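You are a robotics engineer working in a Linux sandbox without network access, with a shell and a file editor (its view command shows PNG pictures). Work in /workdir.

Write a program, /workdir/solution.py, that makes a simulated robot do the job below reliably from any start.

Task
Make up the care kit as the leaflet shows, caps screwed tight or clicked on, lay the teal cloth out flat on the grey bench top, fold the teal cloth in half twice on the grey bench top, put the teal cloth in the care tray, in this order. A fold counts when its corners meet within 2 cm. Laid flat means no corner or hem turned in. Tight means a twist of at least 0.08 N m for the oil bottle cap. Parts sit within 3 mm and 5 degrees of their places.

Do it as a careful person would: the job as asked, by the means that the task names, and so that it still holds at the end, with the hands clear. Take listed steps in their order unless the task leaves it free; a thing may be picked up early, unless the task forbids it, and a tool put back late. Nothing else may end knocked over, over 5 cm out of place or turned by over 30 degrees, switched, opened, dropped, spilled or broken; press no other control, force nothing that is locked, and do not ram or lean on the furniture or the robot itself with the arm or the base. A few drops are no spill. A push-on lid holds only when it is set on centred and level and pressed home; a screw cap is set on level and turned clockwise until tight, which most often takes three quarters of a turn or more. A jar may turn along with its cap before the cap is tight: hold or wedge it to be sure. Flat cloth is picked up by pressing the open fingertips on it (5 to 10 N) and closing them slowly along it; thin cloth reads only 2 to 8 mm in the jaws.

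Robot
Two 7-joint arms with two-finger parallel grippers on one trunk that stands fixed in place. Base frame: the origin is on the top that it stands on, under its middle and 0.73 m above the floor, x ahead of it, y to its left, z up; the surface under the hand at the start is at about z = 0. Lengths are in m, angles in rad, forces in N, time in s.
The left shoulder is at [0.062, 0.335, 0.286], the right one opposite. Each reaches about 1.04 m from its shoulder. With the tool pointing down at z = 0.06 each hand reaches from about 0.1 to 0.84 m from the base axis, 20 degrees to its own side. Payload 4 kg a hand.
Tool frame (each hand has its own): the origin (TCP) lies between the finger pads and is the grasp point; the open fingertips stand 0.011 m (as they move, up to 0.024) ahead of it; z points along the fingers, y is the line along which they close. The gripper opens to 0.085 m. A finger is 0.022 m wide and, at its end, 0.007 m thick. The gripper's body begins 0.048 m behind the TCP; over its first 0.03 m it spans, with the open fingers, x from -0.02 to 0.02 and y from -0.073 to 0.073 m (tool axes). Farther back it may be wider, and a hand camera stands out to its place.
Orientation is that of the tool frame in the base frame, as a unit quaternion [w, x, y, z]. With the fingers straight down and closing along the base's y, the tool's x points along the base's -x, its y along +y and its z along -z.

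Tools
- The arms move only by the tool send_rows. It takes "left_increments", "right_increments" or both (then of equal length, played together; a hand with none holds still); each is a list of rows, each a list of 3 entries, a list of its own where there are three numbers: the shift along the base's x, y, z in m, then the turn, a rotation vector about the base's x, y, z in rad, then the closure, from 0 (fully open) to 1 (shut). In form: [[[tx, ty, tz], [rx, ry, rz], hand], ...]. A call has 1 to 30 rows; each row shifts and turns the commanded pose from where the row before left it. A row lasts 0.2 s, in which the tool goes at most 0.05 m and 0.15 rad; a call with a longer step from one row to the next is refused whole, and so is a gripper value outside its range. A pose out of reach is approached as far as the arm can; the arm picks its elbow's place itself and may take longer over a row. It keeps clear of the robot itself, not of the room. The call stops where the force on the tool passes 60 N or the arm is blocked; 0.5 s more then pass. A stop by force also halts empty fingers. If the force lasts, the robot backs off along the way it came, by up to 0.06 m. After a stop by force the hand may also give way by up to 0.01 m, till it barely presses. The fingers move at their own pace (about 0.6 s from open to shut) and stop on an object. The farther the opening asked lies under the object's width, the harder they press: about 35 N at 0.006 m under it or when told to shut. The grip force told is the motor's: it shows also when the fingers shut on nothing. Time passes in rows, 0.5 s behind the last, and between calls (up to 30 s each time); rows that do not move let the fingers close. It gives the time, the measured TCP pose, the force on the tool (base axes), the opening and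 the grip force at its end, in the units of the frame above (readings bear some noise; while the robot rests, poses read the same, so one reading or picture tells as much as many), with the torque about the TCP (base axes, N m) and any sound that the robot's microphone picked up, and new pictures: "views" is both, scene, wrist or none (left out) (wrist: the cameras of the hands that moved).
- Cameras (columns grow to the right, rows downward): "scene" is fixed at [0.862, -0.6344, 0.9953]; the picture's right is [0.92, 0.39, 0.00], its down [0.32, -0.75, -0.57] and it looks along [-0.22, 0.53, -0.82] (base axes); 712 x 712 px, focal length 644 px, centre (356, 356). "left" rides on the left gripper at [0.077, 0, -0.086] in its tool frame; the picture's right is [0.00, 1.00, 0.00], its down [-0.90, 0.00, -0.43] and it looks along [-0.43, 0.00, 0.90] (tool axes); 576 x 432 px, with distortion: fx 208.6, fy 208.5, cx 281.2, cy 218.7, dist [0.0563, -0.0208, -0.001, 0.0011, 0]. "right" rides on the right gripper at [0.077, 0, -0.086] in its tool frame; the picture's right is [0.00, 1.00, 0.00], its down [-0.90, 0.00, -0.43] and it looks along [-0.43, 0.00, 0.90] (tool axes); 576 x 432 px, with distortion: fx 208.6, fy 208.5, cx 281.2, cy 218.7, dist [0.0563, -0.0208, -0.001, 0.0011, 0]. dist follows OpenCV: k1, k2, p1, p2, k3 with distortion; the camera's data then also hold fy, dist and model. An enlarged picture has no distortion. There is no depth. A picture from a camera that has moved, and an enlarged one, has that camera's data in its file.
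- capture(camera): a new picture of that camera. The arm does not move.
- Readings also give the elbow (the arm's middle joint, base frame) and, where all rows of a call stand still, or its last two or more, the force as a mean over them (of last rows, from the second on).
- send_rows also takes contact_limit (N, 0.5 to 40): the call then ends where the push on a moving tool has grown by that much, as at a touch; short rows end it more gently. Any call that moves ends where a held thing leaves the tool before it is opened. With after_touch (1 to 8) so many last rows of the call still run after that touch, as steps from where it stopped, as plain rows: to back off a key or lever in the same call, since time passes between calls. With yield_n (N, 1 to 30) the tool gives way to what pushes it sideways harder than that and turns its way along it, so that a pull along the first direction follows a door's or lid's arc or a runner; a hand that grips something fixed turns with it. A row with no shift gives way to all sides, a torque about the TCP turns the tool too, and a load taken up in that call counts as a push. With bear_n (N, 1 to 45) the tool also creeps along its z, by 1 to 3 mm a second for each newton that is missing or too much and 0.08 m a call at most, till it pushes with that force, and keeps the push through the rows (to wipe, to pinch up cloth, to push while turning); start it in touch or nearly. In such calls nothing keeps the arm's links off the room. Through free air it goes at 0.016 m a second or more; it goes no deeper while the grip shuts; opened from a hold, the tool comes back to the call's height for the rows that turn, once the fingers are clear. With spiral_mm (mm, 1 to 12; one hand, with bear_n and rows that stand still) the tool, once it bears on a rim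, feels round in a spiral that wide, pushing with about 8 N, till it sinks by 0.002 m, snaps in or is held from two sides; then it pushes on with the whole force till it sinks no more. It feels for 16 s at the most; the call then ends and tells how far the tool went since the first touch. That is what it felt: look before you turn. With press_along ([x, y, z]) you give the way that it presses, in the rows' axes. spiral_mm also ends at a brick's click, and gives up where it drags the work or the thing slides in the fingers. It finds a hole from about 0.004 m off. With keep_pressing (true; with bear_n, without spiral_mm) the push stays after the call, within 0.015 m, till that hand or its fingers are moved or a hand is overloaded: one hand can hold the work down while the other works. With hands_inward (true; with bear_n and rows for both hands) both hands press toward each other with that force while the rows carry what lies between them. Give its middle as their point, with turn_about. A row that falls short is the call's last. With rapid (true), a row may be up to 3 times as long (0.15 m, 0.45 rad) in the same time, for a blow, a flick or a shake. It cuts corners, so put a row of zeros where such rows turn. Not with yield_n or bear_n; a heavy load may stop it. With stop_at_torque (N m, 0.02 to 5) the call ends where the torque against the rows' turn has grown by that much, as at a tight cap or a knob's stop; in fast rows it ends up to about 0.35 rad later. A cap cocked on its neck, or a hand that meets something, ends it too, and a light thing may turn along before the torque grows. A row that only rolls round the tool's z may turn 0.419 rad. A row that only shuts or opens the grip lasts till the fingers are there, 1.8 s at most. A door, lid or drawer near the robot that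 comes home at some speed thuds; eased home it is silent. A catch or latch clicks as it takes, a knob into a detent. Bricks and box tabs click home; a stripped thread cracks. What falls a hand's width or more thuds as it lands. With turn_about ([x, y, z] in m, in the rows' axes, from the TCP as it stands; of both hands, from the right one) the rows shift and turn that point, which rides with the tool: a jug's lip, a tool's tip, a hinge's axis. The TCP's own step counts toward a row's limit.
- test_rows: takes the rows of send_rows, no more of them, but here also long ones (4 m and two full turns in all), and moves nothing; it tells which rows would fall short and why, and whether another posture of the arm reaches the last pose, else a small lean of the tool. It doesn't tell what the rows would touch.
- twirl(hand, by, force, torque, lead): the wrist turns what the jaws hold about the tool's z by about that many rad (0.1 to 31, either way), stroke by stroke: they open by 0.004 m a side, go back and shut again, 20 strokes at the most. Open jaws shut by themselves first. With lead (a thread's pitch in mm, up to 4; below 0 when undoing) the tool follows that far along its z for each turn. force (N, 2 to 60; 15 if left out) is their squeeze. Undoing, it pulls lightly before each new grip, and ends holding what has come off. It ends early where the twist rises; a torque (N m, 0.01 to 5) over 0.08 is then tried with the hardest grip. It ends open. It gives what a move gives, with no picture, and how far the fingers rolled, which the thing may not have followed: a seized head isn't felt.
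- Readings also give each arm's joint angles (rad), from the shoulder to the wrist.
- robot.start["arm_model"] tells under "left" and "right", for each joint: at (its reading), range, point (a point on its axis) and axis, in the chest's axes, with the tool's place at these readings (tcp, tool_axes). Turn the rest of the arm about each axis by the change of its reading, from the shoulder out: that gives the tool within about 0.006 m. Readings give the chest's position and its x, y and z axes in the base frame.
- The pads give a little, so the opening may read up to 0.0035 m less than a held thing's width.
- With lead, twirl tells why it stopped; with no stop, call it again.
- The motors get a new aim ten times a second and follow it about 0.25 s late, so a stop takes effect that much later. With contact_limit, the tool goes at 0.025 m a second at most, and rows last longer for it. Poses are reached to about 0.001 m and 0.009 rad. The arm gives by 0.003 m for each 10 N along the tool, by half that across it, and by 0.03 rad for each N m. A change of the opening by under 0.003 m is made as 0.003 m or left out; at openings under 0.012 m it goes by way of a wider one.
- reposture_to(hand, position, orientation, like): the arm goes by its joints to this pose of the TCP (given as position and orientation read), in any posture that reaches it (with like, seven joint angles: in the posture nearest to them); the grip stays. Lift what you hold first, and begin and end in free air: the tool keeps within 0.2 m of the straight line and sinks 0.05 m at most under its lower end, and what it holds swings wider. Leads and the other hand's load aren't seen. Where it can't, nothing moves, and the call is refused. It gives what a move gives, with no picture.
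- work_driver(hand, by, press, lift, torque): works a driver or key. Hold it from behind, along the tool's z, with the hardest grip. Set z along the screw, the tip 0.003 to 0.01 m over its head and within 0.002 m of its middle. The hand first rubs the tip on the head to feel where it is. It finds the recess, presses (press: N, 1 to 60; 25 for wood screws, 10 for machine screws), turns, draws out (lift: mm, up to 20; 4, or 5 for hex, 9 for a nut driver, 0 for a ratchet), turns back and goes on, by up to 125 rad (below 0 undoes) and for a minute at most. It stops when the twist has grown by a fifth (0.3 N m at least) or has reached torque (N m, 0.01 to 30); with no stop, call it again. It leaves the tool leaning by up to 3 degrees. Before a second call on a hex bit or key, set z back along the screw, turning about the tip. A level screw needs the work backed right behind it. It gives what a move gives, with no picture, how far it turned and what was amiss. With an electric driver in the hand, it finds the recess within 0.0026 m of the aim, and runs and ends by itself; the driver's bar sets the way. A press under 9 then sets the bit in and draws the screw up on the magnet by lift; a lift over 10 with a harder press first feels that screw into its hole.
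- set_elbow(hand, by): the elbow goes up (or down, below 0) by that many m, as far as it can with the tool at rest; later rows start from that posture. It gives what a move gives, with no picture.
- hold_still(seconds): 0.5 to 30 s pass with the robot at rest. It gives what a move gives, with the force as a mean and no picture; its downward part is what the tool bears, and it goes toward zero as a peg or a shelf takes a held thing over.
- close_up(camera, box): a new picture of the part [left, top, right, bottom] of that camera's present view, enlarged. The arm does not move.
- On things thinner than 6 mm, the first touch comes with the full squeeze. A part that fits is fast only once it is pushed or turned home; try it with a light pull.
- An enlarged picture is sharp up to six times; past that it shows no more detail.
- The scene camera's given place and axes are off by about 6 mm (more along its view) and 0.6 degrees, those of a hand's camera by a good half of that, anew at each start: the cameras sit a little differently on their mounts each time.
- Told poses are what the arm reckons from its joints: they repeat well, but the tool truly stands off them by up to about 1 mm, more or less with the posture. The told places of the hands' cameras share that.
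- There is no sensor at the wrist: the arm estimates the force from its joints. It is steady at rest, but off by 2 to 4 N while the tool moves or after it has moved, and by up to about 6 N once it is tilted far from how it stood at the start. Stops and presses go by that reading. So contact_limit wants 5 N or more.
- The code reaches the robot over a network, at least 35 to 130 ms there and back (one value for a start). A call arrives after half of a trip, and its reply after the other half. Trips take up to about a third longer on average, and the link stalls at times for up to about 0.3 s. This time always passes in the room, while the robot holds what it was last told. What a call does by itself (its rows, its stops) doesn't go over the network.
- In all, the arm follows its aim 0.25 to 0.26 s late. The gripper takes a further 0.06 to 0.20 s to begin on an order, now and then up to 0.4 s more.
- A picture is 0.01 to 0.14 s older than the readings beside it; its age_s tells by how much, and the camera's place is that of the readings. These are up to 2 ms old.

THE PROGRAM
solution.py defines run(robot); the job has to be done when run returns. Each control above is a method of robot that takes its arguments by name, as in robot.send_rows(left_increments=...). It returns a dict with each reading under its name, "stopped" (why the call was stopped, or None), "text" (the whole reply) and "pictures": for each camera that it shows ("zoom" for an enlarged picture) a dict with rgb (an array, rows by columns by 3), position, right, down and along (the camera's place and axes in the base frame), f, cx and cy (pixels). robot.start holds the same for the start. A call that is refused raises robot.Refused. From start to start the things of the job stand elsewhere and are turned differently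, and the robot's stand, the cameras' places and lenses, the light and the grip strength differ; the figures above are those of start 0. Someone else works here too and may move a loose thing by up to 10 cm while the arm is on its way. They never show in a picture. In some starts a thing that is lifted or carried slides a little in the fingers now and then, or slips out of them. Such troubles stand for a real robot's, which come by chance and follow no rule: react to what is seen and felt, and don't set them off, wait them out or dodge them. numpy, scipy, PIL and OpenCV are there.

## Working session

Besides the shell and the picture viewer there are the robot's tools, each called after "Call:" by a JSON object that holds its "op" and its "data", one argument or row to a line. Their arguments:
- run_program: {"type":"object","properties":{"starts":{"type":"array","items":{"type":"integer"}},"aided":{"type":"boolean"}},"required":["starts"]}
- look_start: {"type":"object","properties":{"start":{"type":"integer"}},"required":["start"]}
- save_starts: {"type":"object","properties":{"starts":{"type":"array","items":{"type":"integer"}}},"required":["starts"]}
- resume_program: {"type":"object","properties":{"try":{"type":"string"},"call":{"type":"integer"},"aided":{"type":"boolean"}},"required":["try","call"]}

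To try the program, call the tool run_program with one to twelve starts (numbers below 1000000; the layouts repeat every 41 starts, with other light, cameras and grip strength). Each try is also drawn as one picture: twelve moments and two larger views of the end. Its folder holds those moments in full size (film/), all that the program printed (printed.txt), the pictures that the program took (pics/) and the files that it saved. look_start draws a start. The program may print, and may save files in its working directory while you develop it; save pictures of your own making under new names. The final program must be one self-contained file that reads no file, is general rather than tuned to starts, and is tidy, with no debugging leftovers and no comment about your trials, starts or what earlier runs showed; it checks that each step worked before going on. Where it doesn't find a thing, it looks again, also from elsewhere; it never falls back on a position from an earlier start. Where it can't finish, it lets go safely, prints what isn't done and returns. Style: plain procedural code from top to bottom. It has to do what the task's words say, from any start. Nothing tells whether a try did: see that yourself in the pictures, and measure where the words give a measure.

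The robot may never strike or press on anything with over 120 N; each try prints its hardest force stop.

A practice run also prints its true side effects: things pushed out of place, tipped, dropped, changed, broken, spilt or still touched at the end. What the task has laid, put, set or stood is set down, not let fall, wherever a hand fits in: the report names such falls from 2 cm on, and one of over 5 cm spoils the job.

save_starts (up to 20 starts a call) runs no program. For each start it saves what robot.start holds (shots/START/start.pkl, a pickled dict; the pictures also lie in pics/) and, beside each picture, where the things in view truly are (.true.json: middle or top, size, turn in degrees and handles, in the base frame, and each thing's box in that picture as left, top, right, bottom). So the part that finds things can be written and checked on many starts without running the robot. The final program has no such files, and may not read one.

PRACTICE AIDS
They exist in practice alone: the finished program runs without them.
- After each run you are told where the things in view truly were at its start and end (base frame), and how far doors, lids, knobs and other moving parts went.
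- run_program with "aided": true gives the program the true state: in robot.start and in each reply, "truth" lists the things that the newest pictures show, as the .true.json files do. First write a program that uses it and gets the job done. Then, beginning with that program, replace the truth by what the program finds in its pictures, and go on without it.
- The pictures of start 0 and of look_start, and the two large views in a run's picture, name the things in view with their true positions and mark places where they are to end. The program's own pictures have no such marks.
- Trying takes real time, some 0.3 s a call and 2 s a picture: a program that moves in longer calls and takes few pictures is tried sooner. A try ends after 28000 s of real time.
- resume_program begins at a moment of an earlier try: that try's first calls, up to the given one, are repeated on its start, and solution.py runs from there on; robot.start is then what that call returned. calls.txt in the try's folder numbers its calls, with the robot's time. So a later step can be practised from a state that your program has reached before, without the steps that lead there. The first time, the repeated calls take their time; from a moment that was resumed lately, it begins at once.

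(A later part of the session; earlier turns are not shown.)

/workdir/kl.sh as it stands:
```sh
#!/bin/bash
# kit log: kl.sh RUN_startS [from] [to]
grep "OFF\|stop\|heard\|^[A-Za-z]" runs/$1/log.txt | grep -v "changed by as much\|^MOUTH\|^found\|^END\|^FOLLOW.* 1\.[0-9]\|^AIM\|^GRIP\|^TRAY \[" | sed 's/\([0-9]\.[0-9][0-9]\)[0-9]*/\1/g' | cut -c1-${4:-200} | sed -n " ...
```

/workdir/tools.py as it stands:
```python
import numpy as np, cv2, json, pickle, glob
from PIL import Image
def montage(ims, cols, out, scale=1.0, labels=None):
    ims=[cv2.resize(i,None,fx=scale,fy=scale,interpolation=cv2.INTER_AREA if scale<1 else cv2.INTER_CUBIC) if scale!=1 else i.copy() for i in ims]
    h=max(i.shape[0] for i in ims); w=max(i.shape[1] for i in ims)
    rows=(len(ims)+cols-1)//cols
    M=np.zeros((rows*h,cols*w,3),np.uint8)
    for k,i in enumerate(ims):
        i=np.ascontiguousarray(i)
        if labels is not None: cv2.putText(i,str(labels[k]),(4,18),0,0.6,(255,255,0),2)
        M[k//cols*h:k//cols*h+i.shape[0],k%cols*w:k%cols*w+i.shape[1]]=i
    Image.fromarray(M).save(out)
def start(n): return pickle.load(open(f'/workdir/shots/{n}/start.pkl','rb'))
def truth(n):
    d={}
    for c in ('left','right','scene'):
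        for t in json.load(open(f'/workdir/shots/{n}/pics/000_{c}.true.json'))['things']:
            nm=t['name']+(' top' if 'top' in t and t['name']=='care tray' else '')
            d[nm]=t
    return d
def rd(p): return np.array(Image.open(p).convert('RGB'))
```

Call:
{"op": "run_program", "data": {
  "starts": [1,3,12,16,29,5,4,10],
  "aided": true
}}

```text
start 1: the program ran to its end; ended at 351 s after 206 calls; force stops 0; side effects: none; picture: runs/019_start1/film.png
truly, at the start (base frame, m): care tray middle [0.51, 0.302, 0.015], turned 3.0 degrees; beeswax tin middle [0.644, 0.518, 0.028], turned 90.0 degrees; wood soap bottle middle [0.543, 0.498, 0.054], turned 166.0 degrees; worktop oil bottle middle [0.402, 0.519, 0.05], turned -90.0 degrees; oil bottle cap middle [0.49, 0.476, 0.014], turned 15.0 degrees; soap bottle cap middle [0.587, 0.57, 0.018], turned -74.0 degrees; beeswax tin lid middle [0.566, 0.67, 0.007], turned 134.0 degrees; teal cloth middle [0.559, 0.095, 0.02], its own corners [[0.616, 0.002, 0.002], [0.604, 0.099, 0.007], [0.438, 0.151, 0.004], [0.611, 0.097, 0.008]], 17% lying open; grey bench top top [0.34, 0.162, 0.0], turned 90.0 degrees; care tray top [0.511, 0.267, 0.006], turned 3.0 degrees; worktop care leaflet middle [0.26, 0.162, 0.133], turned 90.0 degrees; beige shorts middle [0.217, 0.605, 0.037], its own corners (two of the hem, then the upper outer ends) [[0.226, 0.656, 0.005], [0.107, 0.649, 0.005], [0.094, 0.54, 0.009], [0.243, 0.515, 0.007]], the middle of its top edge [0.139, 0.586, 0.005], 19% lying open; care goods board middle [0.56, 0.55, 0.004], turned 90.0 degrees; clothes tub middle [0.204, 0.611, 0.03], turned 180.0 degrees
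truly, at the end (base frame, m): care tray middle [0.51, 0.302, 0.015], turned 3.0 degrees; beeswax tin middle [0.563, 0.401, 0.026], turned 3.0 degrees; wood soap bottle middle [0.5, 0.399, 0.052], turned -1.0 degrees; worktop oil bottle middle [0.441, 0.396, 0.059], turned 3.0 degrees; oil bottle cap middle [0.441, 0.396, 0.107], turned -58.0 degrees; soap bottle cap middle [0.5, 0.399, 0.095], turned -25.0 degrees; beeswax tin lid middle [0.563, 0.401, 0.043], turned -41.0 degrees; teal cloth middle [0.559, 0.096, 0.02], its own corners [[0.616, 0.002, 0.002], [0.604, 0.1, 0.007], [0.438, 0.151, 0.004], [0.611, 0.097, 0.008]], 17% lying open; grey bench top top [0.34, 0.162, 0.0], turned 90.0 degrees; care tray top [0.511, 0.267, 0.006], turned 3.0 degrees; care goods board middle [0.56, 0.55, 0.004], turned 90.0 degrees; laser bracket middle [0.76, 0.773, 0.311], slid to -0.0 (shut 0.0, open 0.16); worktop care leaflet middle [0.26, 0.162, 0.133], turned 90.0 degrees
truly, parts that move: laser bracket slides from 0 (shut) to 160 (open) mm: -0 at the start, -0 to -0 on the way, -0 at the end; laser pole crank turns from 0 (shut) to 2880 (open) degrees: -0 at the start, -0 to -0 on the way, -0 at the end; blue quick clamp release tab slides from 0 (shut) to 4 (open) mm: -0 at the start, -0 to -0 on the way, -0 at the end

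start 3: the program ran to its end; ended at 304 s after 179 calls; force stops 0; side effects: none; picture: runs/019_start3/film.png
truly, at the start (base frame, m): care tray middle [0.564, 0.303, 0.015], turned 98.0 degrees; beeswax tin middle [0.694, 0.55, 0.026], turned -90.0 degrees; wood soap bottle middle [0.56, 0.464, 0.054], turned 90.0 degrees; worktop oil bottle middle [0.476, 0.464, 0.061], turned 90.0 degrees; oil bottle cap middle [0.444, 0.518, 0.017], turned 32.0 degrees; soap bottle cap middle [0.614, 0.62, 0.01], turned -170.0 degrees; beeswax tin lid middle [0.528, 0.57, 0.013], turned -32.0 degrees; teal cloth middle [0.506, -0.011, 0.021], its own corners [[0.542, -0.131, 0.004], [0.509, -0.019, 0.001], [0.405, 0.068, 0.001], [0.566, -0.012, 0.011]], 21% lying open; grey bench top top [0.34, 0.113, 0.0], turned 90.0 degrees; care tray top [0.598, 0.308, 0.006], turned 98.0 degrees; worktop care leaflet middle [0.26, 0.112, 0.133], turned 90.0 degrees; care goods board middle [0.56, 0.5, 0.004], turned 90.0 degrees; beige shorts middle [0.217, 0.555, 0.037], its own corners (two of the hem, then the upper outer ends) [[0.226, 0.606, 0.005], [0.107, 0.599, 0.005], [0.094, 0.49, 0.009], [0.244, 0.465, 0.007]], the middle of its top edge [0.139, 0.536, 0.005], 19% lying open; clothes tub middle [0.205, 0.561, 0.03], turned -180.0 degrees
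truly, at the end (base frame, m): care tray middle [0.563, 0.303, 0.015], turned 97.0 degrees; beeswax tin middle [0.46, 0.349, 0.026], turned 101.0 degrees; wood soap bottle middle [0.467, 0.286, 0.052], turned 93.0 degrees; worktop oil bottle middle [0.475, 0.228, 0.059], turned 98.0 degrees; oil bottle cap middle [0.475, 0.228, 0.107], turned 26.0 degrees; soap bottle cap middle [0.467, 0.286, 0.095], turned -163.0 degrees; beeswax tin lid middle [0.46, 0.349, 0.043], turned -26.0 degrees; teal cloth middle [0.506, -0.011, 0.021], its own corners [[0.542, -0.131, 0.004], [0.509, -0.019, 0.001], [0.405, 0.068, 0.001], [0.566, -0.012, 0.011]], 21% lying open; grey bench top top [0.34, 0.113, 0.0], turned 90.0 degrees; care tray top [0.598, 0.308, 0.006], turned 97.0 degrees; care goods board middle [0.56, 0.5, 0.004], turned 90.0 degrees; worktop care leaflet middle [0.26, 0.112, 0.133], turned 90.0 degrees; laser bracket middle [0.76, 0.723, 0.311], slid to -0.0 (shut 0.0, open 0.16)
truly, parts that move: laser bracket slides from 0 (shut) to 160 (open) mm: -0 at the start, -0 to -0 on the way, -0 at the end; laser pole crank turns from 0 (shut) to 2880 (open) degrees: -0 at the start, -0 to -0 on the way, -0 at the end; blue quick clamp sliding jaw slides from 0 (shut) to 120 (open) mm: 70 at the start, 70 to 70 on the way, 70 at the end

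start 12: the program ran to its end; ended at 335 s after 188 calls; force stops 0; side effects: none; picture: runs/019_start12/film.png
truly, at the start (base frame, m): care tray middle [0.516, 0.238, 0.015], turned -85.0 degrees; beeswax tin middle [0.689, 0.518, 0.026], turned 75.0 degrees; wood soap bottle middle [0.526, 0.443, 0.054], turned 168.0 degrees; worktop oil bottle middle [0.62, 0.442, 0.061], turned 21.0 degrees; oil bottle cap middle [0.456, 0.483, 0.017], turned 159.0 degrees; soap bottle cap middle [0.6, 0.614, 0.01], turned -81.0 degrees; beeswax tin lid middle [0.537, 0.541, 0.015], turned -49.0 degrees; teal cloth middle [0.502, -0.002, 0.02], its own corners [[0.537, -0.11, 0.001], [0.511, -0.012, 0.002], [0.402, 0.063, 0.001], [0.544, -0.01, 0.04]], 19% lying open; grey bench top top [0.34, 0.113, 0.0], turned 90.0 degrees; care tray top [0.481, 0.235, 0.006], turned -85.0 degrees; worktop care leaflet middle [0.26, 0.112, 0.133], turned 90.0 degrees; care goods board middle [0.552, 0.497, 0.004], turned 88.0 degrees; beige shorts middle [0.217, 0.555, 0.037], its own corners (two of the hem, then the upper outer ends) [[0.226, 0.606, 0.005], [0.107, 0.599, 0.005], [0.094, 0.49, 0.009], [0.244, 0.465, 0.007]], the middle of its top edge [0.139, 0.536, 0.005], 19% lying open; clothes tub middle [0.205, 0.561, 0.03], turned -180.0 degrees; laser bracket middle [0.76, 0.723, 0.311], slid to -0.0 (shut 0.0, open 0.16)
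truly, at the end (base frame, m): care tray middle [0.512, 0.245, 0.015], turned -89.0 degrees; beeswax tin middle [0.61, 0.19, 0.026], turned -118.0 degrees; wood soap bottle middle [0.609, 0.252, 0.052], turned -91.0 degrees; worktop oil bottle middle [0.607, 0.311, 0.059], turned 93.0 degrees; oil bottle cap middle [0.607, 0.311, 0.107], turned 137.0 degrees; soap bottle cap middle [0.609, 0.252, 0.095], turned -78.0 degrees; beeswax tin lid middle [0.61, 0.19, 0.043], turned -107.0 degrees; teal cloth middle [0.502, -0.002, 0.02], its own corners [[0.537, -0.11, 0.001], [0.511, -0.012, 0.002], [0.402, 0.063, 0.001], [0.544, -0.01, 0.04]], 19% lying open; grey bench top top [0.34, 0.113, 0.0], turned 90.0 degrees; care tray top [0.477, 0.245, 0.006], turned -89.0 degrees; care goods board middle [0.552, 0.496, 0.004], turned 88.0 degrees; worktop care leaflet middle [0.26, 0.112, 0.133], turned 90.0 degrees; laser bracket middle [0.76, 0.723, 0.311], slid to -0.0 (shut 0.0, open 0.16)
truly, parts that move: laser bracket slides from 0 (shut) to 160 (open) mm: -0 at the start, -0 to -0 on the way, -0 at the end; laser pole crank turns from 0 (shut) to 2880 (open) degrees: -0 at the start, -0 to -0 on the way, -0 at the end; blue quick clamp release tab slides from 0 (shut) to 4 (open) mm: -0 at the start, -0 to -0 on the way, -0 at the end; blue quick clamp sliding jaw slides from 0 (shut) to 120 (open) mm: 70 at the start, 70 to 70 on the way, 70 at the end

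start 16: the program ran to its end; ended at 482 s after 267 calls; force stops 0; side effects: none; picture: runs/019_start16/film.png
truly, at the start (base frame, m): care tray middle [0.536, 0.301, 0.015], turned 95.0 degrees; beeswax tin middle [0.698, 0.477, 0.025], turned -30.0 degrees; wood soap bottle middle [0.68, 0.633, 0.018], turned 180.0 degrees; worktop oil bottle middle [0.496, 0.532, 0.061], turned 19.0 degrees; oil bottle cap middle [0.439, 0.52, 0.017], turned -98.0 degrees; soap bottle cap middle [0.609, 0.523, 0.018], turned 36.0 degrees; beeswax tin lid middle [0.587, 0.62, 0.007], turned 120.0 degrees; teal cloth middle [0.468, 0.029, 0.017], its own corners [[0.515, -0.08, 0.003], [0.513, 0.022, 0.001], [0.36, 0.101, 0.001], [0.486, 0.016, 0.039]], 20% lying open; grey bench top top [0.34, 0.112, 0.0], turned 90.0 degrees; care tray top [0.571, 0.304, 0.006], turned 95.0 degrees; worktop care leaflet middle [0.26, 0.112, 0.133], turned 90.0 degrees; care goods board middle [0.56, 0.5, 0.004], turned 90.0 degrees; laser bracket middle [0.76, 0.723, 0.311], slid to -0.0 (shut 0.0, open 0.16); beige shorts middle [0.217, 0.555, 0.037], its own corners (two of the hem, then the upper outer ends) [[0.227, 0.606, 0.005], [0.107, 0.599, 0.005], [0.095, 0.49, 0.009], [0.244, 0.465, 0.007]], the middle of its top edge [0.14, 0.536, 0.005], 19% lying open; clothes tub middle [0.205, 0.561, 0.03], turned 180.0 degrees; laser pole crank middle [0.823, 0.78, 0.2], turned to -0.0 degrees (shut 0.0, open 2880.0)
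truly, at the end (base frame, m): care tray middle [0.537, 0.301, 0.015], turned 95.0 degrees; beeswax tin middle [0.435, 0.35, 0.026], turned 117.0 degrees; wood soap bottle middle [0.441, 0.288, 0.052], turned 27.0 degrees; worktop oil bottle middle [0.445, 0.228, 0.059], turned 95.0 degrees; oil bottle cap middle [0.445, 0.228, 0.107], turned -104.0 degrees; soap bottle cap middle [0.441, 0.288, 0.095], turned 41.0 degrees; beeswax tin lid middle [0.435, 0.35, 0.043], turned 61.0 degrees; teal cloth middle [0.468, 0.029, 0.017], its own corners [[0.515, -0.08, 0.003], [0.513, 0.022, 0.001], [0.36, 0.101, 0.001], [0.486, 0.016, 0.039]], 20% lying open; grey bench top top [0.34, 0.112, 0.0], turned 90.0 degrees; care tray top [0.571, 0.304, 0.006], turned 95.0 degrees; care goods board middle [0.56, 0.5, 0.004], turned 90.0 degrees; worktop care leaflet middle [0.26, 0.112, 0.133], turned 90.0 degrees; laser bracket middle [0.76, 0.723, 0.311], slid to -0.0 (shut 0.0, open 0.16)
truly, parts that move: laser bracket slides from 0 (shut) to 160 (open) mm: -0 at the start, -0 to -0 on the way, -0 at the end; laser pole crank turns from 0 (shut) to 2880 (open) degrees: -0 at the start, -0 to -0 on the way, -0 at the end; blue quick clamp release tab slides from 0 (shut) to 4 (open) mm: -0 at the start, -0 to -0 on the way, -0 at the end; blue quick clamp sliding jaw slides from 0 (shut) to 120 (open) mm: 70 at the start, 70 to 70 on the way, 70 at the end

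start 29: the program ran to its end; ended at 401 s after 223 calls; force stops 0; side effects: none; picture: runs/019_start29/film.png
truly, at the start (base frame, m): care tray middle [0.549, 0.266, 0.015], turned 8.0 degrees; beeswax tin middle [0.676, 0.493, 0.028], turned 33.0 degrees; wood soap bottle middle [0.554, 0.451, 0.054], turned -161.0 degrees; worktop oil bottle middle [0.397, 0.518, 0.054], turned -90.0 degrees; oil bottle cap middle [0.494, 0.573, 0.014], turned -172.0 degrees; soap bottle cap middle [0.567, 0.589, 0.013], turned -1.0 degrees; beeswax tin lid middle [0.64, 0.586, 0.011], turned -61.0 degrees; teal cloth middle [0.575, 0.013, 0.018], its own corners [[0.641, -0.086, 0.001], [0.6, 0.0, 0.002], [0.46, 0.068, 0.001], [0.631, 0.044, 0.001]], 23% lying open; grey bench top top [0.34, 0.113, 0.0], turned 90.0 degrees; care tray top [0.553, 0.232, 0.006], turned 8.0 degrees; worktop care leaflet middle [0.26, 0.112, 0.133], turned 90.0 degrees; care goods board middle [0.56, 0.5, 0.004], turned 90.0 degrees; beige shorts middle [0.216, 0.555, 0.037], its own corners (two of the hem, then the upper outer ends) [[0.226, 0.606, 0.005], [0.105, 0.599, 0.005], [0.093, 0.49, 0.009], [0.243, 0.466, 0.007]], the middle of its top edge [0.138, 0.537, 0.005], 19% lying open; clothes tub middle [0.204, 0.561, 0.03], turned -180.0 degrees
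truly, at the end (base frame, m): care tray middle [0.548, 0.265, 0.015], turned 8.0 degrees; beeswax tin middle [0.592, 0.369, 0.026], turned 2.0 degrees; wood soap bottle middle [0.53, 0.36, 0.052], turned 13.0 degrees; worktop oil bottle middle [0.47, 0.352, 0.059], turned -170.0 degrees; oil bottle cap middle [0.47, 0.352, 0.107], turned 112.0 degrees; soap bottle cap middle [0.53, 0.36, 0.095], turned 5.0 degrees; beeswax tin lid middle [0.592, 0.369, 0.043], turned -24.0 degrees; teal cloth middle [0.575, 0.013, 0.018], its own corners [[0.641, -0.086, 0.001], [0.6, 0.0, 0.002], [0.46, 0.068, 0.001], [0.631, 0.044, 0.001]], 23% lying open; grey bench top top [0.34, 0.113, 0.0], turned 90.0 degrees; care tray top [0.553, 0.23, 0.006], turned 8.0 degrees; care goods board middle [0.56, 0.5, 0.004], turned 90.0 degrees; laser bracket middle [0.76, 0.723, 0.311], slid to -0.0 (shut 0.0, open 0.16); beige shorts middle [0.216, 0.555, 0.037], its own corners (two of the hem, then the upper outer ends) [[0.226, 0.606, 0.005], [0.105, 0.599, 0.005], [0.093, 0.49, 0.009], [0.243, 0.466, 0.007]], the middle of its top edge [0.138, 0.537, 0.005], 19% lying open
truly, parts that move: laser bracket slides from 0 (shut) to 160 (open) mm: -0 at the start, -0 to -0 on the way, -0 at the end; laser pole crank turns from 0 (shut) to 2880 (open) degrees: -0 at the start, -0 to -0 on the way, -0 at the end; blue quick clamp release tab slides from 0 (shut) to 4 (open) mm: -0 at the start, -0 to -0 on the way, -0 at the end; blue quick clamp sliding jaw slides from 0 (shut) to 120 (open) mm: 70 at the start, 70 to 70 on the way, 70 at the end

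start 5: the program ran to its end; ended at 340 s after 184 calls; force stops 0; side effects: none; picture: runs/019_start5/film.png
truly, at the start (base frame, m): care tray middle [0.534, 0.25, 0.015], turned 101.0 degrees; beeswax tin middle [0.697, 0.447, 0.026], turned 86.0 degrees; wood soap bottle middle [0.547, 0.444, 0.054], turned 148.0 degrees; worktop oil bottle middle [0.401, 0.467, 0.054], turned -114.0 degrees; oil bottle cap middle [0.448, 0.572, 0.014], turned -20.0 degrees; soap bottle cap middle [0.549, 0.612, 0.01], turned 23.0 degrees; beeswax tin lid middle [0.526, 0.541, 0.015], turned 91.0 degrees; teal cloth middle [0.479, -0.003, 0.016], its own corners [[0.531, -0.113, 0.004], [0.513, -0.013, 0.001], [0.389, 0.047, 0.001], [0.424, -0.035, 0.006]], 25% lying open; grey bench top top [0.34, 0.113, 0.0], turned 90.0 degrees; care tray top [0.568, 0.257, 0.006], turned 101.0 degrees; worktop care leaflet middle [0.26, 0.112, 0.133], turned 90.0 degrees; care goods board middle [0.56, 0.5, 0.004], turned 90.0 degrees; beige shorts middle [0.216, 0.555, 0.037], its own corners (two of the hem, then the upper outer ends) [[0.226, 0.606, 0.005], [0.106, 0.599, 0.005], [0.093, 0.49, 0.009], [0.243, 0.465, 0.007]], the middle of its top edge [0.138, 0.537, 0.005], 19% lying open; clothes tub middle [0.204, 0.561, 0.03], turned 180.0 degrees
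truly, at the end (base frame, m): care tray middle [0.534, 0.25, 0.015], turned 101.0 degrees; beeswax tin middle [0.428, 0.29, 0.026], turned 90.0 degrees; wood soap bottle middle [0.441, 0.227, 0.052], turned 104.0 degrees; worktop oil bottle middle [0.451, 0.169, 0.059], turned -79.0 degrees; oil bottle cap middle [0.451, 0.169, 0.107], turned -8.0 degrees; soap bottle cap middle [0.441, 0.227, 0.095], turned 34.0 degrees; beeswax tin lid middle [0.428, 0.29, 0.043], turned 90.0 degrees; teal cloth middle [0.479, -0.003, 0.016], its own corners [[0.531, -0.113, 0.004], [0.513, -0.013, 0.001], [0.389, 0.047, 0.001], [0.424, -0.035, 0.006]], 25% lying open; grey bench top top [0.34, 0.113, 0.0], turned 90.0 degrees; care tray top [0.568, 0.257, 0.006], turned 101.0 degrees; care goods board middle [0.56, 0.5, 0.004], turned 90.0 degrees; worktop care leaflet middle [0.26, 0.112, 0.133], turned 90.0 degrees; laser bracket middle [0.76, 0.723, 0.311], slid to -0.0 (shut 0.0, open 0.16)
truly, parts that move: laser bracket slides from 0 (shut) to 160 (open) mm: -0 at the start, -0 to -0 on the way, -0 at the end; laser pole crank turns from 0 (shut) to 2880 (open) degrees: -0 at the start, -0 to -0 on the way, -0 at the end; blue quick clamp release tab slides from 0 (shut) to 4 (open) mm: -0 at the start, -0 to -0 on the way, -0 at the end; blue quick clamp sliding jaw slides from 0 (shut) to 120 (open) mm: 70 at the start, 70 to 70 on the way, 70 at the end

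start 4: the program ran to its end; ended at 309 s after 179 calls; force stops 0; side effects: none; picture: runs/019_start4/film.png
truly, at the start (base frame, m): care tray middle [0.547, 0.289, 0.015], turned 79.0 degrees; beeswax tin middle [0.676, 0.497, 0.028], turned 47.0 degrees; wood soap bottle middle [0.524, 0.48, 0.054], turned 148.0 degrees; worktop oil bottle middle [0.399, 0.486, 0.055], turned 165.0 degrees; oil bottle cap middle [0.444, 0.542, 0.017], turned 168.0 degrees; soap bottle cap middle [0.565, 0.589, 0.01], turned -107.0 degrees; beeswax tin lid middle [0.635, 0.621, 0.007], turned -82.0 degrees; teal cloth middle [0.454, 0.006, 0.018], its own corners [[0.498, -0.106, 0.006], [0.486, -0.003, 0.001], [0.355, 0.081, 0.009], [0.433, -0.05, 0.038]], 25% lying open; grey bench top top [0.34, 0.112, 0.0], turned 90.0 degrees; care tray top [0.581, 0.283, 0.006], turned 79.0 degrees; worktop care leaflet middle [0.26, 0.112, 0.133], turned 90.0 degrees; care goods board middle [0.556, 0.498, 0.004], turned 90.0 degrees; beige shorts middle [0.217, 0.555, 0.037], its own corners (two of the hem, then the upper outer ends) [[0.226, 0.606, 0.005], [0.106, 0.599, 0.005], [0.093, 0.49, 0.009], [0.243, 0.465, 0.007]], the middle of its top edge [0.139, 0.537, 0.005], 19% lying open; clothes tub middle [0.205, 0.56, 0.03], turned 180.0 degrees; laser bracket middle [0.76, 0.723, 0.311], slid to -0.0 (shut 0.0, open 0.16)
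truly, at the end (base frame, m): care tray middle [0.547, 0.29, 0.015], turned 79.0 degrees; beeswax tin middle [0.464, 0.366, 0.026], turned 75.0 degrees; wood soap bottle middle [0.451, 0.303, 0.052], turned 43.0 degrees; worktop oil bottle middle [0.44, 0.247, 0.059], turned 79.0 degrees; oil bottle cap middle [0.44, 0.247, 0.107], turned 127.0 degrees; soap bottle cap middle [0.451, 0.303, 0.095], turned -118.0 degrees; beeswax tin lid middle [0.464, 0.366, 0.043], turned -139.0 degrees; teal cloth middle [0.454, 0.006, 0.018], its own corners [[0.498, -0.106, 0.006], [0.486, -0.003, 0.001], [0.355, 0.081, 0.009], [0.433, -0.05, 0.038]], 25% lying open; grey bench top top [0.34, 0.112, 0.0], turned 90.0 degrees; care tray top [0.581, 0.283, 0.006], turned 79.0 degrees; care goods board middle [0.556, 0.498, 0.004], turned 90.0 degrees; worktop care leaflet middle [0.26, 0.112, 0.133], turned 90.0 degrees; laser bracket middle [0.76, 0.723, 0.311], slid to -0.0 (shut 0.0, open 0.16)
truly, parts that move: laser bracket slides from 0 (shut) to 160 (open) mm: -0 at the start, -0 to -0 on the way, -0 at the end; laser pole crank turns from 0 (shut) to 2880 (open) degrees: -0 at the start, -0 to -0 on the way, -0 at the end; blue quick clamp release tab slides from 0 (shut) to 4 (open) mm: -0 at the start, -0 to -0 on the way, -0 at the end

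start 10: the program ran to its end; ended at 352 s after 190 calls; force stops 0; side effects: none; picture: runs/019_start10/film.png
truly, at the start (base frame, m): care tray middle [0.54, 0.288, 0.015], turned 63.0 degrees; beeswax tin middle [0.671, 0.487, 0.028], turned 104.0 degrees; wood soap bottle middle [0.547, 0.495, 0.054], turned 35.0 degrees; worktop oil bottle middle [0.401, 0.506, 0.052], turned -91.0 degrees; oil bottle cap middle [0.429, 0.596, 0.014], turned -126.0 degrees; soap bottle cap middle [0.585, 0.589, 0.018], turned -153.0 degrees; beeswax tin lid middle [0.615, 0.667, 0.007], turned 3.0 degrees; teal cloth middle [0.499, 0.055, 0.018], its own corners [[0.555, -0.057, 0.005], [0.519, 0.048, 0.001], [0.397, 0.102, 0.001], [0.512, 0.039, 0.048]], 20% lying open; grey bench top top [0.34, 0.163, 0.0], turned 90.0 degrees; care tray top [0.571, 0.272, 0.006], turned 63.0 degrees; worktop care leaflet middle [0.26, 0.162, 0.133], turned 90.0 degrees; care goods board middle [0.559, 0.545, 0.004], turned 86.0 degrees; laser bracket middle [0.76, 0.773, 0.311], slid to -0.0 (shut 0.0, open 0.16); beige shorts middle [0.216, 0.605, 0.037], its own corners (two of the hem, then the upper outer ends) [[0.226, 0.656, 0.005], [0.105, 0.649, 0.005], [0.093, 0.54, 0.009], [0.243, 0.515, 0.007]], the middle of its top edge [0.138, 0.587, 0.005], 19% lying open; clothes tub middle [0.204, 0.611, 0.03], turned 180.0 degrees
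truly, at the end (base frame, m): care tray middle [0.541, 0.287, 0.015], turned 62.0 degrees; beeswax tin middle [0.482, 0.384, 0.026], turned 59.0 degrees; wood soap bottle middle [0.453, 0.328, 0.052], turned 61.0 degrees; worktop oil bottle middle [0.425, 0.275, 0.059], turned -118.0 degrees; oil bottle cap middle [0.425, 0.275, 0.107], turned -64.0 degrees; soap bottle cap middle [0.453, 0.328, 0.095], turned -164.0 degrees; beeswax tin lid middle [0.482, 0.384, 0.043], turned -39.0 degrees; teal cloth middle [0.499, 0.055, 0.018], its own corners [[0.555, -0.057, 0.005], [0.519, 0.048, 0.001], [0.397, 0.102, 0.001], [0.512, 0.039, 0.048]], 20% lying open; grey bench top top [0.34, 0.163, 0.0], turned 90.0 degrees; care tray top [0.572, 0.271, 0.006], turned 62.0 degrees; care goods board middle [0.559, 0.545, 0.004], turned 86.0 degrees; worktop care leaflet middle [0.26, 0.162, 0.133], turned 90.0 degrees
truly, parts that move: laser bracket slides from 0 (shut) to 160 (open) mm: -0 at the start, -0 to -0 on the way, -0 at the end; laser pole crank turns from 0 (shut) to 2880 (open) degrees: -0 at the start, -0 to -0 on the way, -0 at the end; blue quick clamp release tab slides from 0 (shut) to 4 (open) mm: -0 at the start, -0 to -0 on the way, -0 at the end; blue quick clamp sliding jaw slides from 0 (shut) to 120 (open) mm: 70 at the start, 70 to 70 on the way, 70 at the end
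```

```bash
cd /workdir; cat exp/c6.py; cat plans.py vs.py lg.sh; ls runs
```

```text
def hands_at(x,z,span,yaw,y=WORK[1],gap=None,off=0.0):
    d={}
    for h,s in SIDE_OF.items():
        p=vec(x,y+s*span/2,z); R=down(yaw[h])
        R=leaned(h,p,R,None if z>0.06 else R[:,1])
        d[h]=(p-0.02*R[:,2],R,gap)
    return d
def variant(a,b,way,style):
    ang,ins_side,ins_hem,gap,press,spread=style
    u=unit(a-b); w=-way*np.cross(u,EZ)
    turn=wrap(bearing(u)-np.pi/2)
    g={'left':a-ins_side*u+ins_hem*w,'right':b+ins_side*u+ins_hem*w}
    out={h:vec(way*np.sin(ang),s*np.cos(ang),0) for h,s in SIDE_OF.items()}
    yaw={h:-np.pi+wrap(2*(bearing(out[h])-np.pi/2))/2 for h in HANDS}
    if not pinch({h:(g[h],on_table(h,g[h],yaw[h]+turn)) for h in HANDS},gap): return False
    if not raise_pair(yaw,turn): return False
    span=stretch(0.33)-0.012
    def X(s): return (0.372+s if way>0 else 0.715-s)
    move(dict(hands_at(X(0.0),0.295,span,yaw),speed=0.12),{'rows':5})
    snap('scene',vec(X(0),-0.11,0.15),0.2)
    r=move(dict(hands_at(X(0.07),0.235,span,yaw),speed=0.24),dict(hands_at(X(0.245),0.055,span,yaw),speed=0.18),dict(hands_at(X(0.29),0.018,span,yaw),speed=0.15),dict(hands_at(X(0.30),0.007,span,yaw),speed=0.05))
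    if r['stopped'] or r['short']: return False
    o={'bear_n':press} if press else {}
    move({'left':(),'right':(),'rows':2},{**{h:(S[h]['p']+out[h]*spread,None,gap) for h in HANDS},'rows':4,'ease':True},**o)
    move({h:(S[h]['p']+vec(0,0,0.1),) for h in HANDS})
    return True

def duo(c,z,line,span,yaw,splay=0.0,gap=None):
    d={}
    for h,s in SIDE_OF.items():
        p=at(c+s*heading(line)*span/2,z); R=rot(np.cross(EZ,heading(line))*s*splay)@down(yaw[h]+line)
        R=leaned(h,p,R,None if z>0.06 else R[:,1])
        d[h]=(p-0.02*R[:,2],R,gap)
    return d
def crease(a,b,line2,way,end,length,thick,splay,gap,yaw):
    line=bearing(a-b); span=norm(a-b); c=(a+b)/2
    D=duo(c,0.0,line,span,yaw,splay)
    move(duo(c,0.15,line,span+0.08,yaw,splay,gap))
    if not pinch({h:(p,D[h][1]) for h,p in zip(HANDS,(a,b))},gap,depth=0.002+thick): return False
    d=way*heading(line2-np.pi/2)
    def P(s,z,sp): return dict(duo(end-s*d,z,line2,span,yaw,splay),speed=sp)
    r=move(dict(duo(c,length*0.7,line,span,yaw,splay),speed=0.15),dict(duo(c,length+0.025,line,span,yaw,splay),speed=0.15),P(length+0.03,length+0.01,0.12),{'rows':4})
    snap('scene',at(end-0.17*d,0.08),0.16)
    if r['stopped'] or r['short']: return False
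    r=move(P(length-0.03,length-0.04,0.2),P(0.03,0.035+thick,0.14),P(0,0.006+2*thick,0.08))
    snap('scene',at(end,0.02),0.16)
    move({**{h:(S[h]['p']+0.008*d,None,0.02+4*thick) for h in HANDS},'rows':3,'ease':True},dict({h:(S[h]['p']+0.03*d+0.012*EZ,) for h in HANDS},speed=0.06),{h:(S[h]['p']+0.04*d+0.12*EZ,) for h in HANDS})
    return True
def run(robot):
    dev_begin(robot)
    way=-1
    for k in range(4):
        P,A=look(); flat=is_flat(P,A); show(P,[],'A%.2f'%A)
        if flat and k>1: break
        K=square_fit(P)[5]
        a,b=(K[3],K[2]) if way<0 else (K[0],K[1])
        if variant(a,b,way,(np.pi/4,0.022,0.022,0.04,5,0.024)): way=-way
        else: let_go()
    else:
        P,A=look(); is_flat(P,A); show(P,[],'A%.2f'%A)
    c,u,v,w,h,K=square_fit(P)
    a,b=(K[0]+K[3])/2,(K[1]+K[2])/2; d=unit(a-b); a,b=a-0.018*d,b+0.018*d
    crease(a,b,np.radians(125),1,vec(0.56,-0.08,0),0.145,0.002,0,0.04,{'left':-np.pi,'right':-np.pi})
    P,A=look(); show(P,[],'A%.2f'%A)
    (cx,cy),(w,h),ang=cv2.minAreaRect((P[:,:2]*1000).astype(np.float32)); c=vec(cx,cy,0)/1000
    d=heading(np.radians(ang+(90 if w>h else 0))); d*=np.sign(d[1]); w=min(w,h)/1000
    a,b=c+(w/2-0.017)*d,c-(w/2-0.017)*d
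    crease(a,b,np.radians(90),1,vec(0.58,-0.08,0),0.145,0.004,0.14,0.05,{'left':-np.pi,'right':0})
    P,A=look(); show(P,[],'A%.2f'%A)
import sys
from tools import *
rows=[[rd(f) for f in sorted(glob.glob(d+'/d*%s*png'%(sys.argv[3] if len(sys.argv)>3 else 'plan')))] for d in sorted(glob.glob(f'runs/{sys.argv[1]}*'),key=lambda d:int(''.join(c for c in d.split('start')[-1].split('_')[0] if c.isdigit()) or 0))]
n=min(max(map(len,rows)),9); ims=[]
for r in rows:
    for k in range(0,max(len(r),1),n): ims+=r[k:k+n]+[np.zeros((2,2,3),np.uint8)+0]*(n-len(r[k:k+n]))
ims=[i if i.shape[0]>2 else np.zeros((20,20,3),np.uint8) for i in ims]
montage(ims,n,'tmp/m.png',float(sys.argv[2]))
import sys
from tools import *
fs=sorted(glob.glob('runs/%s*/v*.png'%sys.argv[1]))
if len(sys.argv)>4: fs=[f for f in fs if int(f[-7:-4]) in eval(sys.argv[4])]
ims=[rd(f) for f in fs]
ims=[cv2.resize(i,(435,435)) if i.shape[0]==712 else i for i in ims]
ims=[np.clip(i*(110/max(np.median(i),40))**0.7,0,255).astype(np.uint8) for i in ims]
montage(ims,int(sys.argv[2]),'tmp/m.png',float(sys.argv[3]),[f[-7:-4] for f in fs])
#!/bin/bash
for f in /workdir/runs/$1*/log.txt; do echo "== $f"; grep "OFF\|stop\|^[A-Za-z]" $f | grep -v "changed by as much" | cut -c1-${2:-300}; done
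003_start4
004_start0
005_start1
005_start16
005_start4
005_start8
006_start0
006_start11
006_start14
006_start2
006_start7
006_start9
007_start0
007_start11
007_start14
007_start2
007_start7
007_start9
008_start0
008_start11
008_start14
008_start2
008_start7
008_start9
009_start9
010_start9
011_start9
012_start9
013_start0
013_start11
013_start14
013_start2
013_start4
013_start6
013_start7
013_start9
014_start1
014_start12
014_start13
014_start16
014_start18
014_start29
014_start3
014_start7
014_start8
015_start1
015_start13
015_start18
015_start7
016_start7
017_start7
018_start1
018_start12
018_start16
018_start18
018_start29
018_start3
018_start5
018_start8
019_start1
019_start10
019_start12
019_start16
019_start29
019_start3
019_start4
019_start5
```

```bash
cd /workdir; cp solution.py tmp/solution_kit019.py; rm -rf tmp/src_019; cp -r src tmp/src_019; for s in 1 12 16; do echo == $s; ./kl.sh 019_start$s 1 999 150 | grep -v "^WAY\|^INHAND\|^MOVED\|^DEPTH" | head -70; done
```

```text
== 1
SURVEY t=68 ()
PLAN tin 0.14 0.0 0.07 False [0.00, 0.0, -1.0] -222.77
SURVEY t=136 ((tin [0.7, -0.6, 1.4]))
PLAN oil bottle 2.02 48.0 0.06 False [0.02, -0.00, -0.99] -0.04
SURVEY t=224 ((tin [0.8, -0.7, 1.0]))
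  mv t=110.9 w=263 (l 2 [0.44, 0.40, 0.08] e [3.3, 1.2, -18.3] gap 0.04 F [3.2, -2.3, 0.5] q7 2.40 OFF) stopped in row 2 (left hand): it sank and bear
SURVEY t=291 ((oil bottle [0.8, -0.4, 0.6]))
PLAN soap bottle 0.17 0.0 0.05 False [0.0, -0.0, -1.0] 1.42
FOLLOW soap bottle 0.92 [0.67, -0.01, 0.02] [0.01, 0.00, 0.0]
SURVEY t=368 ((soap bottle [0.9, -0.0, 0.8]))
PLAN oil bottle cap 1.11 24.0 0.04 False [-0.10, 0.02, -0.99] -106.23
TWIRL 11.50 None [0.43, 0.39, 0.12]
TWIRL 0.71 the twist at the wrist rose to the torque asked for [0.43, 0.39, 0.12]
SURVEY t=600 ((oil bottle cap [0.1, 0.2, 4.3]))
PLAN soap bottle cap 0.37 0.0 0.04 False [0.0, -0.0, -1.0] -223.63
  mv t=280.9 w=647 (l 2 [0.50, 0.40, 0.11] e [0.1, 0.2, -9.1] gap 0.02 F [2.5, 0.1, 0.9] q7 -0.11 ) heard: snap stopped in row 2 (left hand): it sank 
SURVEY t=682 ((soap bottle cap [0.4, -0.3, 0.6]))
PLAN tin lid 0.47 0.0 0.07 False [0.0, 0.0, -1.0] -11.68
SURVEY t=751 ((soap bottle cap [0.3, -0.9, 4.5]))
  mv t=333.9 w=784 (l 8 [0.56, 0.40, 0.05] e [0.1, 0.0, -2.0] gap 0.05 F [-3.8, -0.2, 17.0] q7 0.16 ) heard: snap
SURVEY t=821 ((tin lid [0.9, -0.8, 2.2]))
== 12
SURVEY t=74 ()
PLAN tin 1.16 24.0 0.07 False [0.02, 0.28, -0.95] -133.94
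SURVEY t=183 ((tin [1.0, 0.4, 1.5]))
PLAN oil bottle 0.14 0.0 0.06 False [-0.00, 0.00, -1.0] -248.70
SURVEY t=256 ((oil bottle [0.4, -0.1, 0.9]))
PLAN soap bottle 0.27 0.0 0.05 False [-0.00, -0.0, -1.0] -12.08
FOLLOW soap bottle 0.93 [0.01, -0.10, 0.02] [-0.01, 0.01, -0.0]
SURVEY t=345 ((soap bottle [0.6, 1.0, 0.9]))
PLAN oil bottle cap 0.34 0.0 0.04 False [0.0, -0.0, -1.0] -61.43
TWIRL 11.50 None [0.60, 0.31, 0.12]
TWIRL 0.96 the twist at the wrist rose to the torque asked for [0.60, 0.31, 0.12]
SURVEY t=603 ((oil bottle cap [0.2, 0.3, 2.1]))
PLAN soap bottle cap 0.24 0.0 0.04 False [0.0, 0.0, -1.0] -268.51
  mv t=280.6 w=668 (l 8 [0.60, 0.25, 0.11] e [1.5, 0.2, 2.9] gap 0.02 F [-4.0, 1.9, 16.7] q7 1.05 ) heard: snap
SURVEY t=704 ((soap bottle cap [0.4, 0.5, 2.1]))
PLAN tin lid 0.36 0.0 0.07 False [-0.0, -0.0, -1.0] -21.83
  mv t=318.0 w=763 (l 8 [0.60, 0.19, 0.05] e [1.1, -1.4, 1.4] gap 0.05 F [-5.5, 2.9, 17.1] q7 -1.99 ) heard: snap
SURVEY t=800 ((tin lid [0.7, 0.6, 4.2]))
== 16
SURVEY t=78 ()
PLAN tin 0.79 12.0 0.07 False [-0.02, 0.05, -0.99] -163.74
SURVEY t=153 ()
SURVEY t=220 ()
SURVEY t=296 ()
SURVEY t=344 ()
PLAN tin 0.13 0.0 0.07 False [-0.0, 0.00, -1.0] 2.19
SURVEY t=422 ((tin [1.2, -0.1, 2.4]))
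PLAN oil bottle 0.09 0.0 0.06 False [0.00, -0.00, -1.0] -251.37
SURVEY t=500 ((oil bottle [0.8, -0.5, 0.3]))
PLAN soap bottle 9.12 90.0 0.05 True [0.25, -0.02, -0.96] -90.36
SURVEY t=576 ((oil bottle [0.6, 0.3, 0.6]))
PLAN soap bottle 4.16 36.0 0.05 False [0.06, -0.80, -0.59] -265.35
FOLLOW soap bottle 0.88 [-0.16, 0.05, -0.08] [0.11, 0.00, 0.02]
  mv t=289.0 w=721 (l 2 [0.44, 0.29, 0.08] e [-0.3, 2.1, -15.3] gap 0.03 F [0.6, -0.8, 1.1] q7 -0.23 OFF) stopped in row 2 (left hand): it sank and be
SURVEY t=757 ((soap bottle [0.8, 0.1, 0.2]))
PLAN oil bottle cap 0.28 0.0 0.04 False [0.0, -0.0, -1.0] -264.75
TWIRL 11.48 None [0.44, 0.22, 0.12]
TWIRL 0.73 the twist at the wrist rose to the torque asked for [0.44, 0.22, 0.12]
SURVEY t=1021 ((oil bottle cap [1.0, -0.3, 0.9]))
PLAN soap bottle cap 0.25 0.0 0.04 False [-0.0, -0.0, -1.0] -265.09
  mv t=431.3 w=1077 (l 8 [0.44, 0.28, 0.11] e [0.5, 0.5, -1.3] gap 0.02 F [-5.1, -1.2, 18.2] q7 0.91 ) heard: snap
SURVEY t=1111 ((soap bottle cap [0.6, 0.2, 0.7]))
PLAN tin lid 0.35 0.0 0.07 False [0.0, -0.0, -1.0] -32.16
  mv t=465.4 w=1156 (l 8 [0.43, 0.35, 0.05] e [0.2, 0.2, -1.5] gap 0.05 F [-4.1, -0.8, 17.2] q7 -1.6 ) heard: snap
SURVEY t=1191 ((tin lid [0.8, 1.0, 3.3]))
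```

```bash
cd /workdir; python3 plans.py 013 0.42; python3 -c "
from PIL import Image; print(Image.open('tmp/m.png').size)"
```

```text
(1818, 2896)
```

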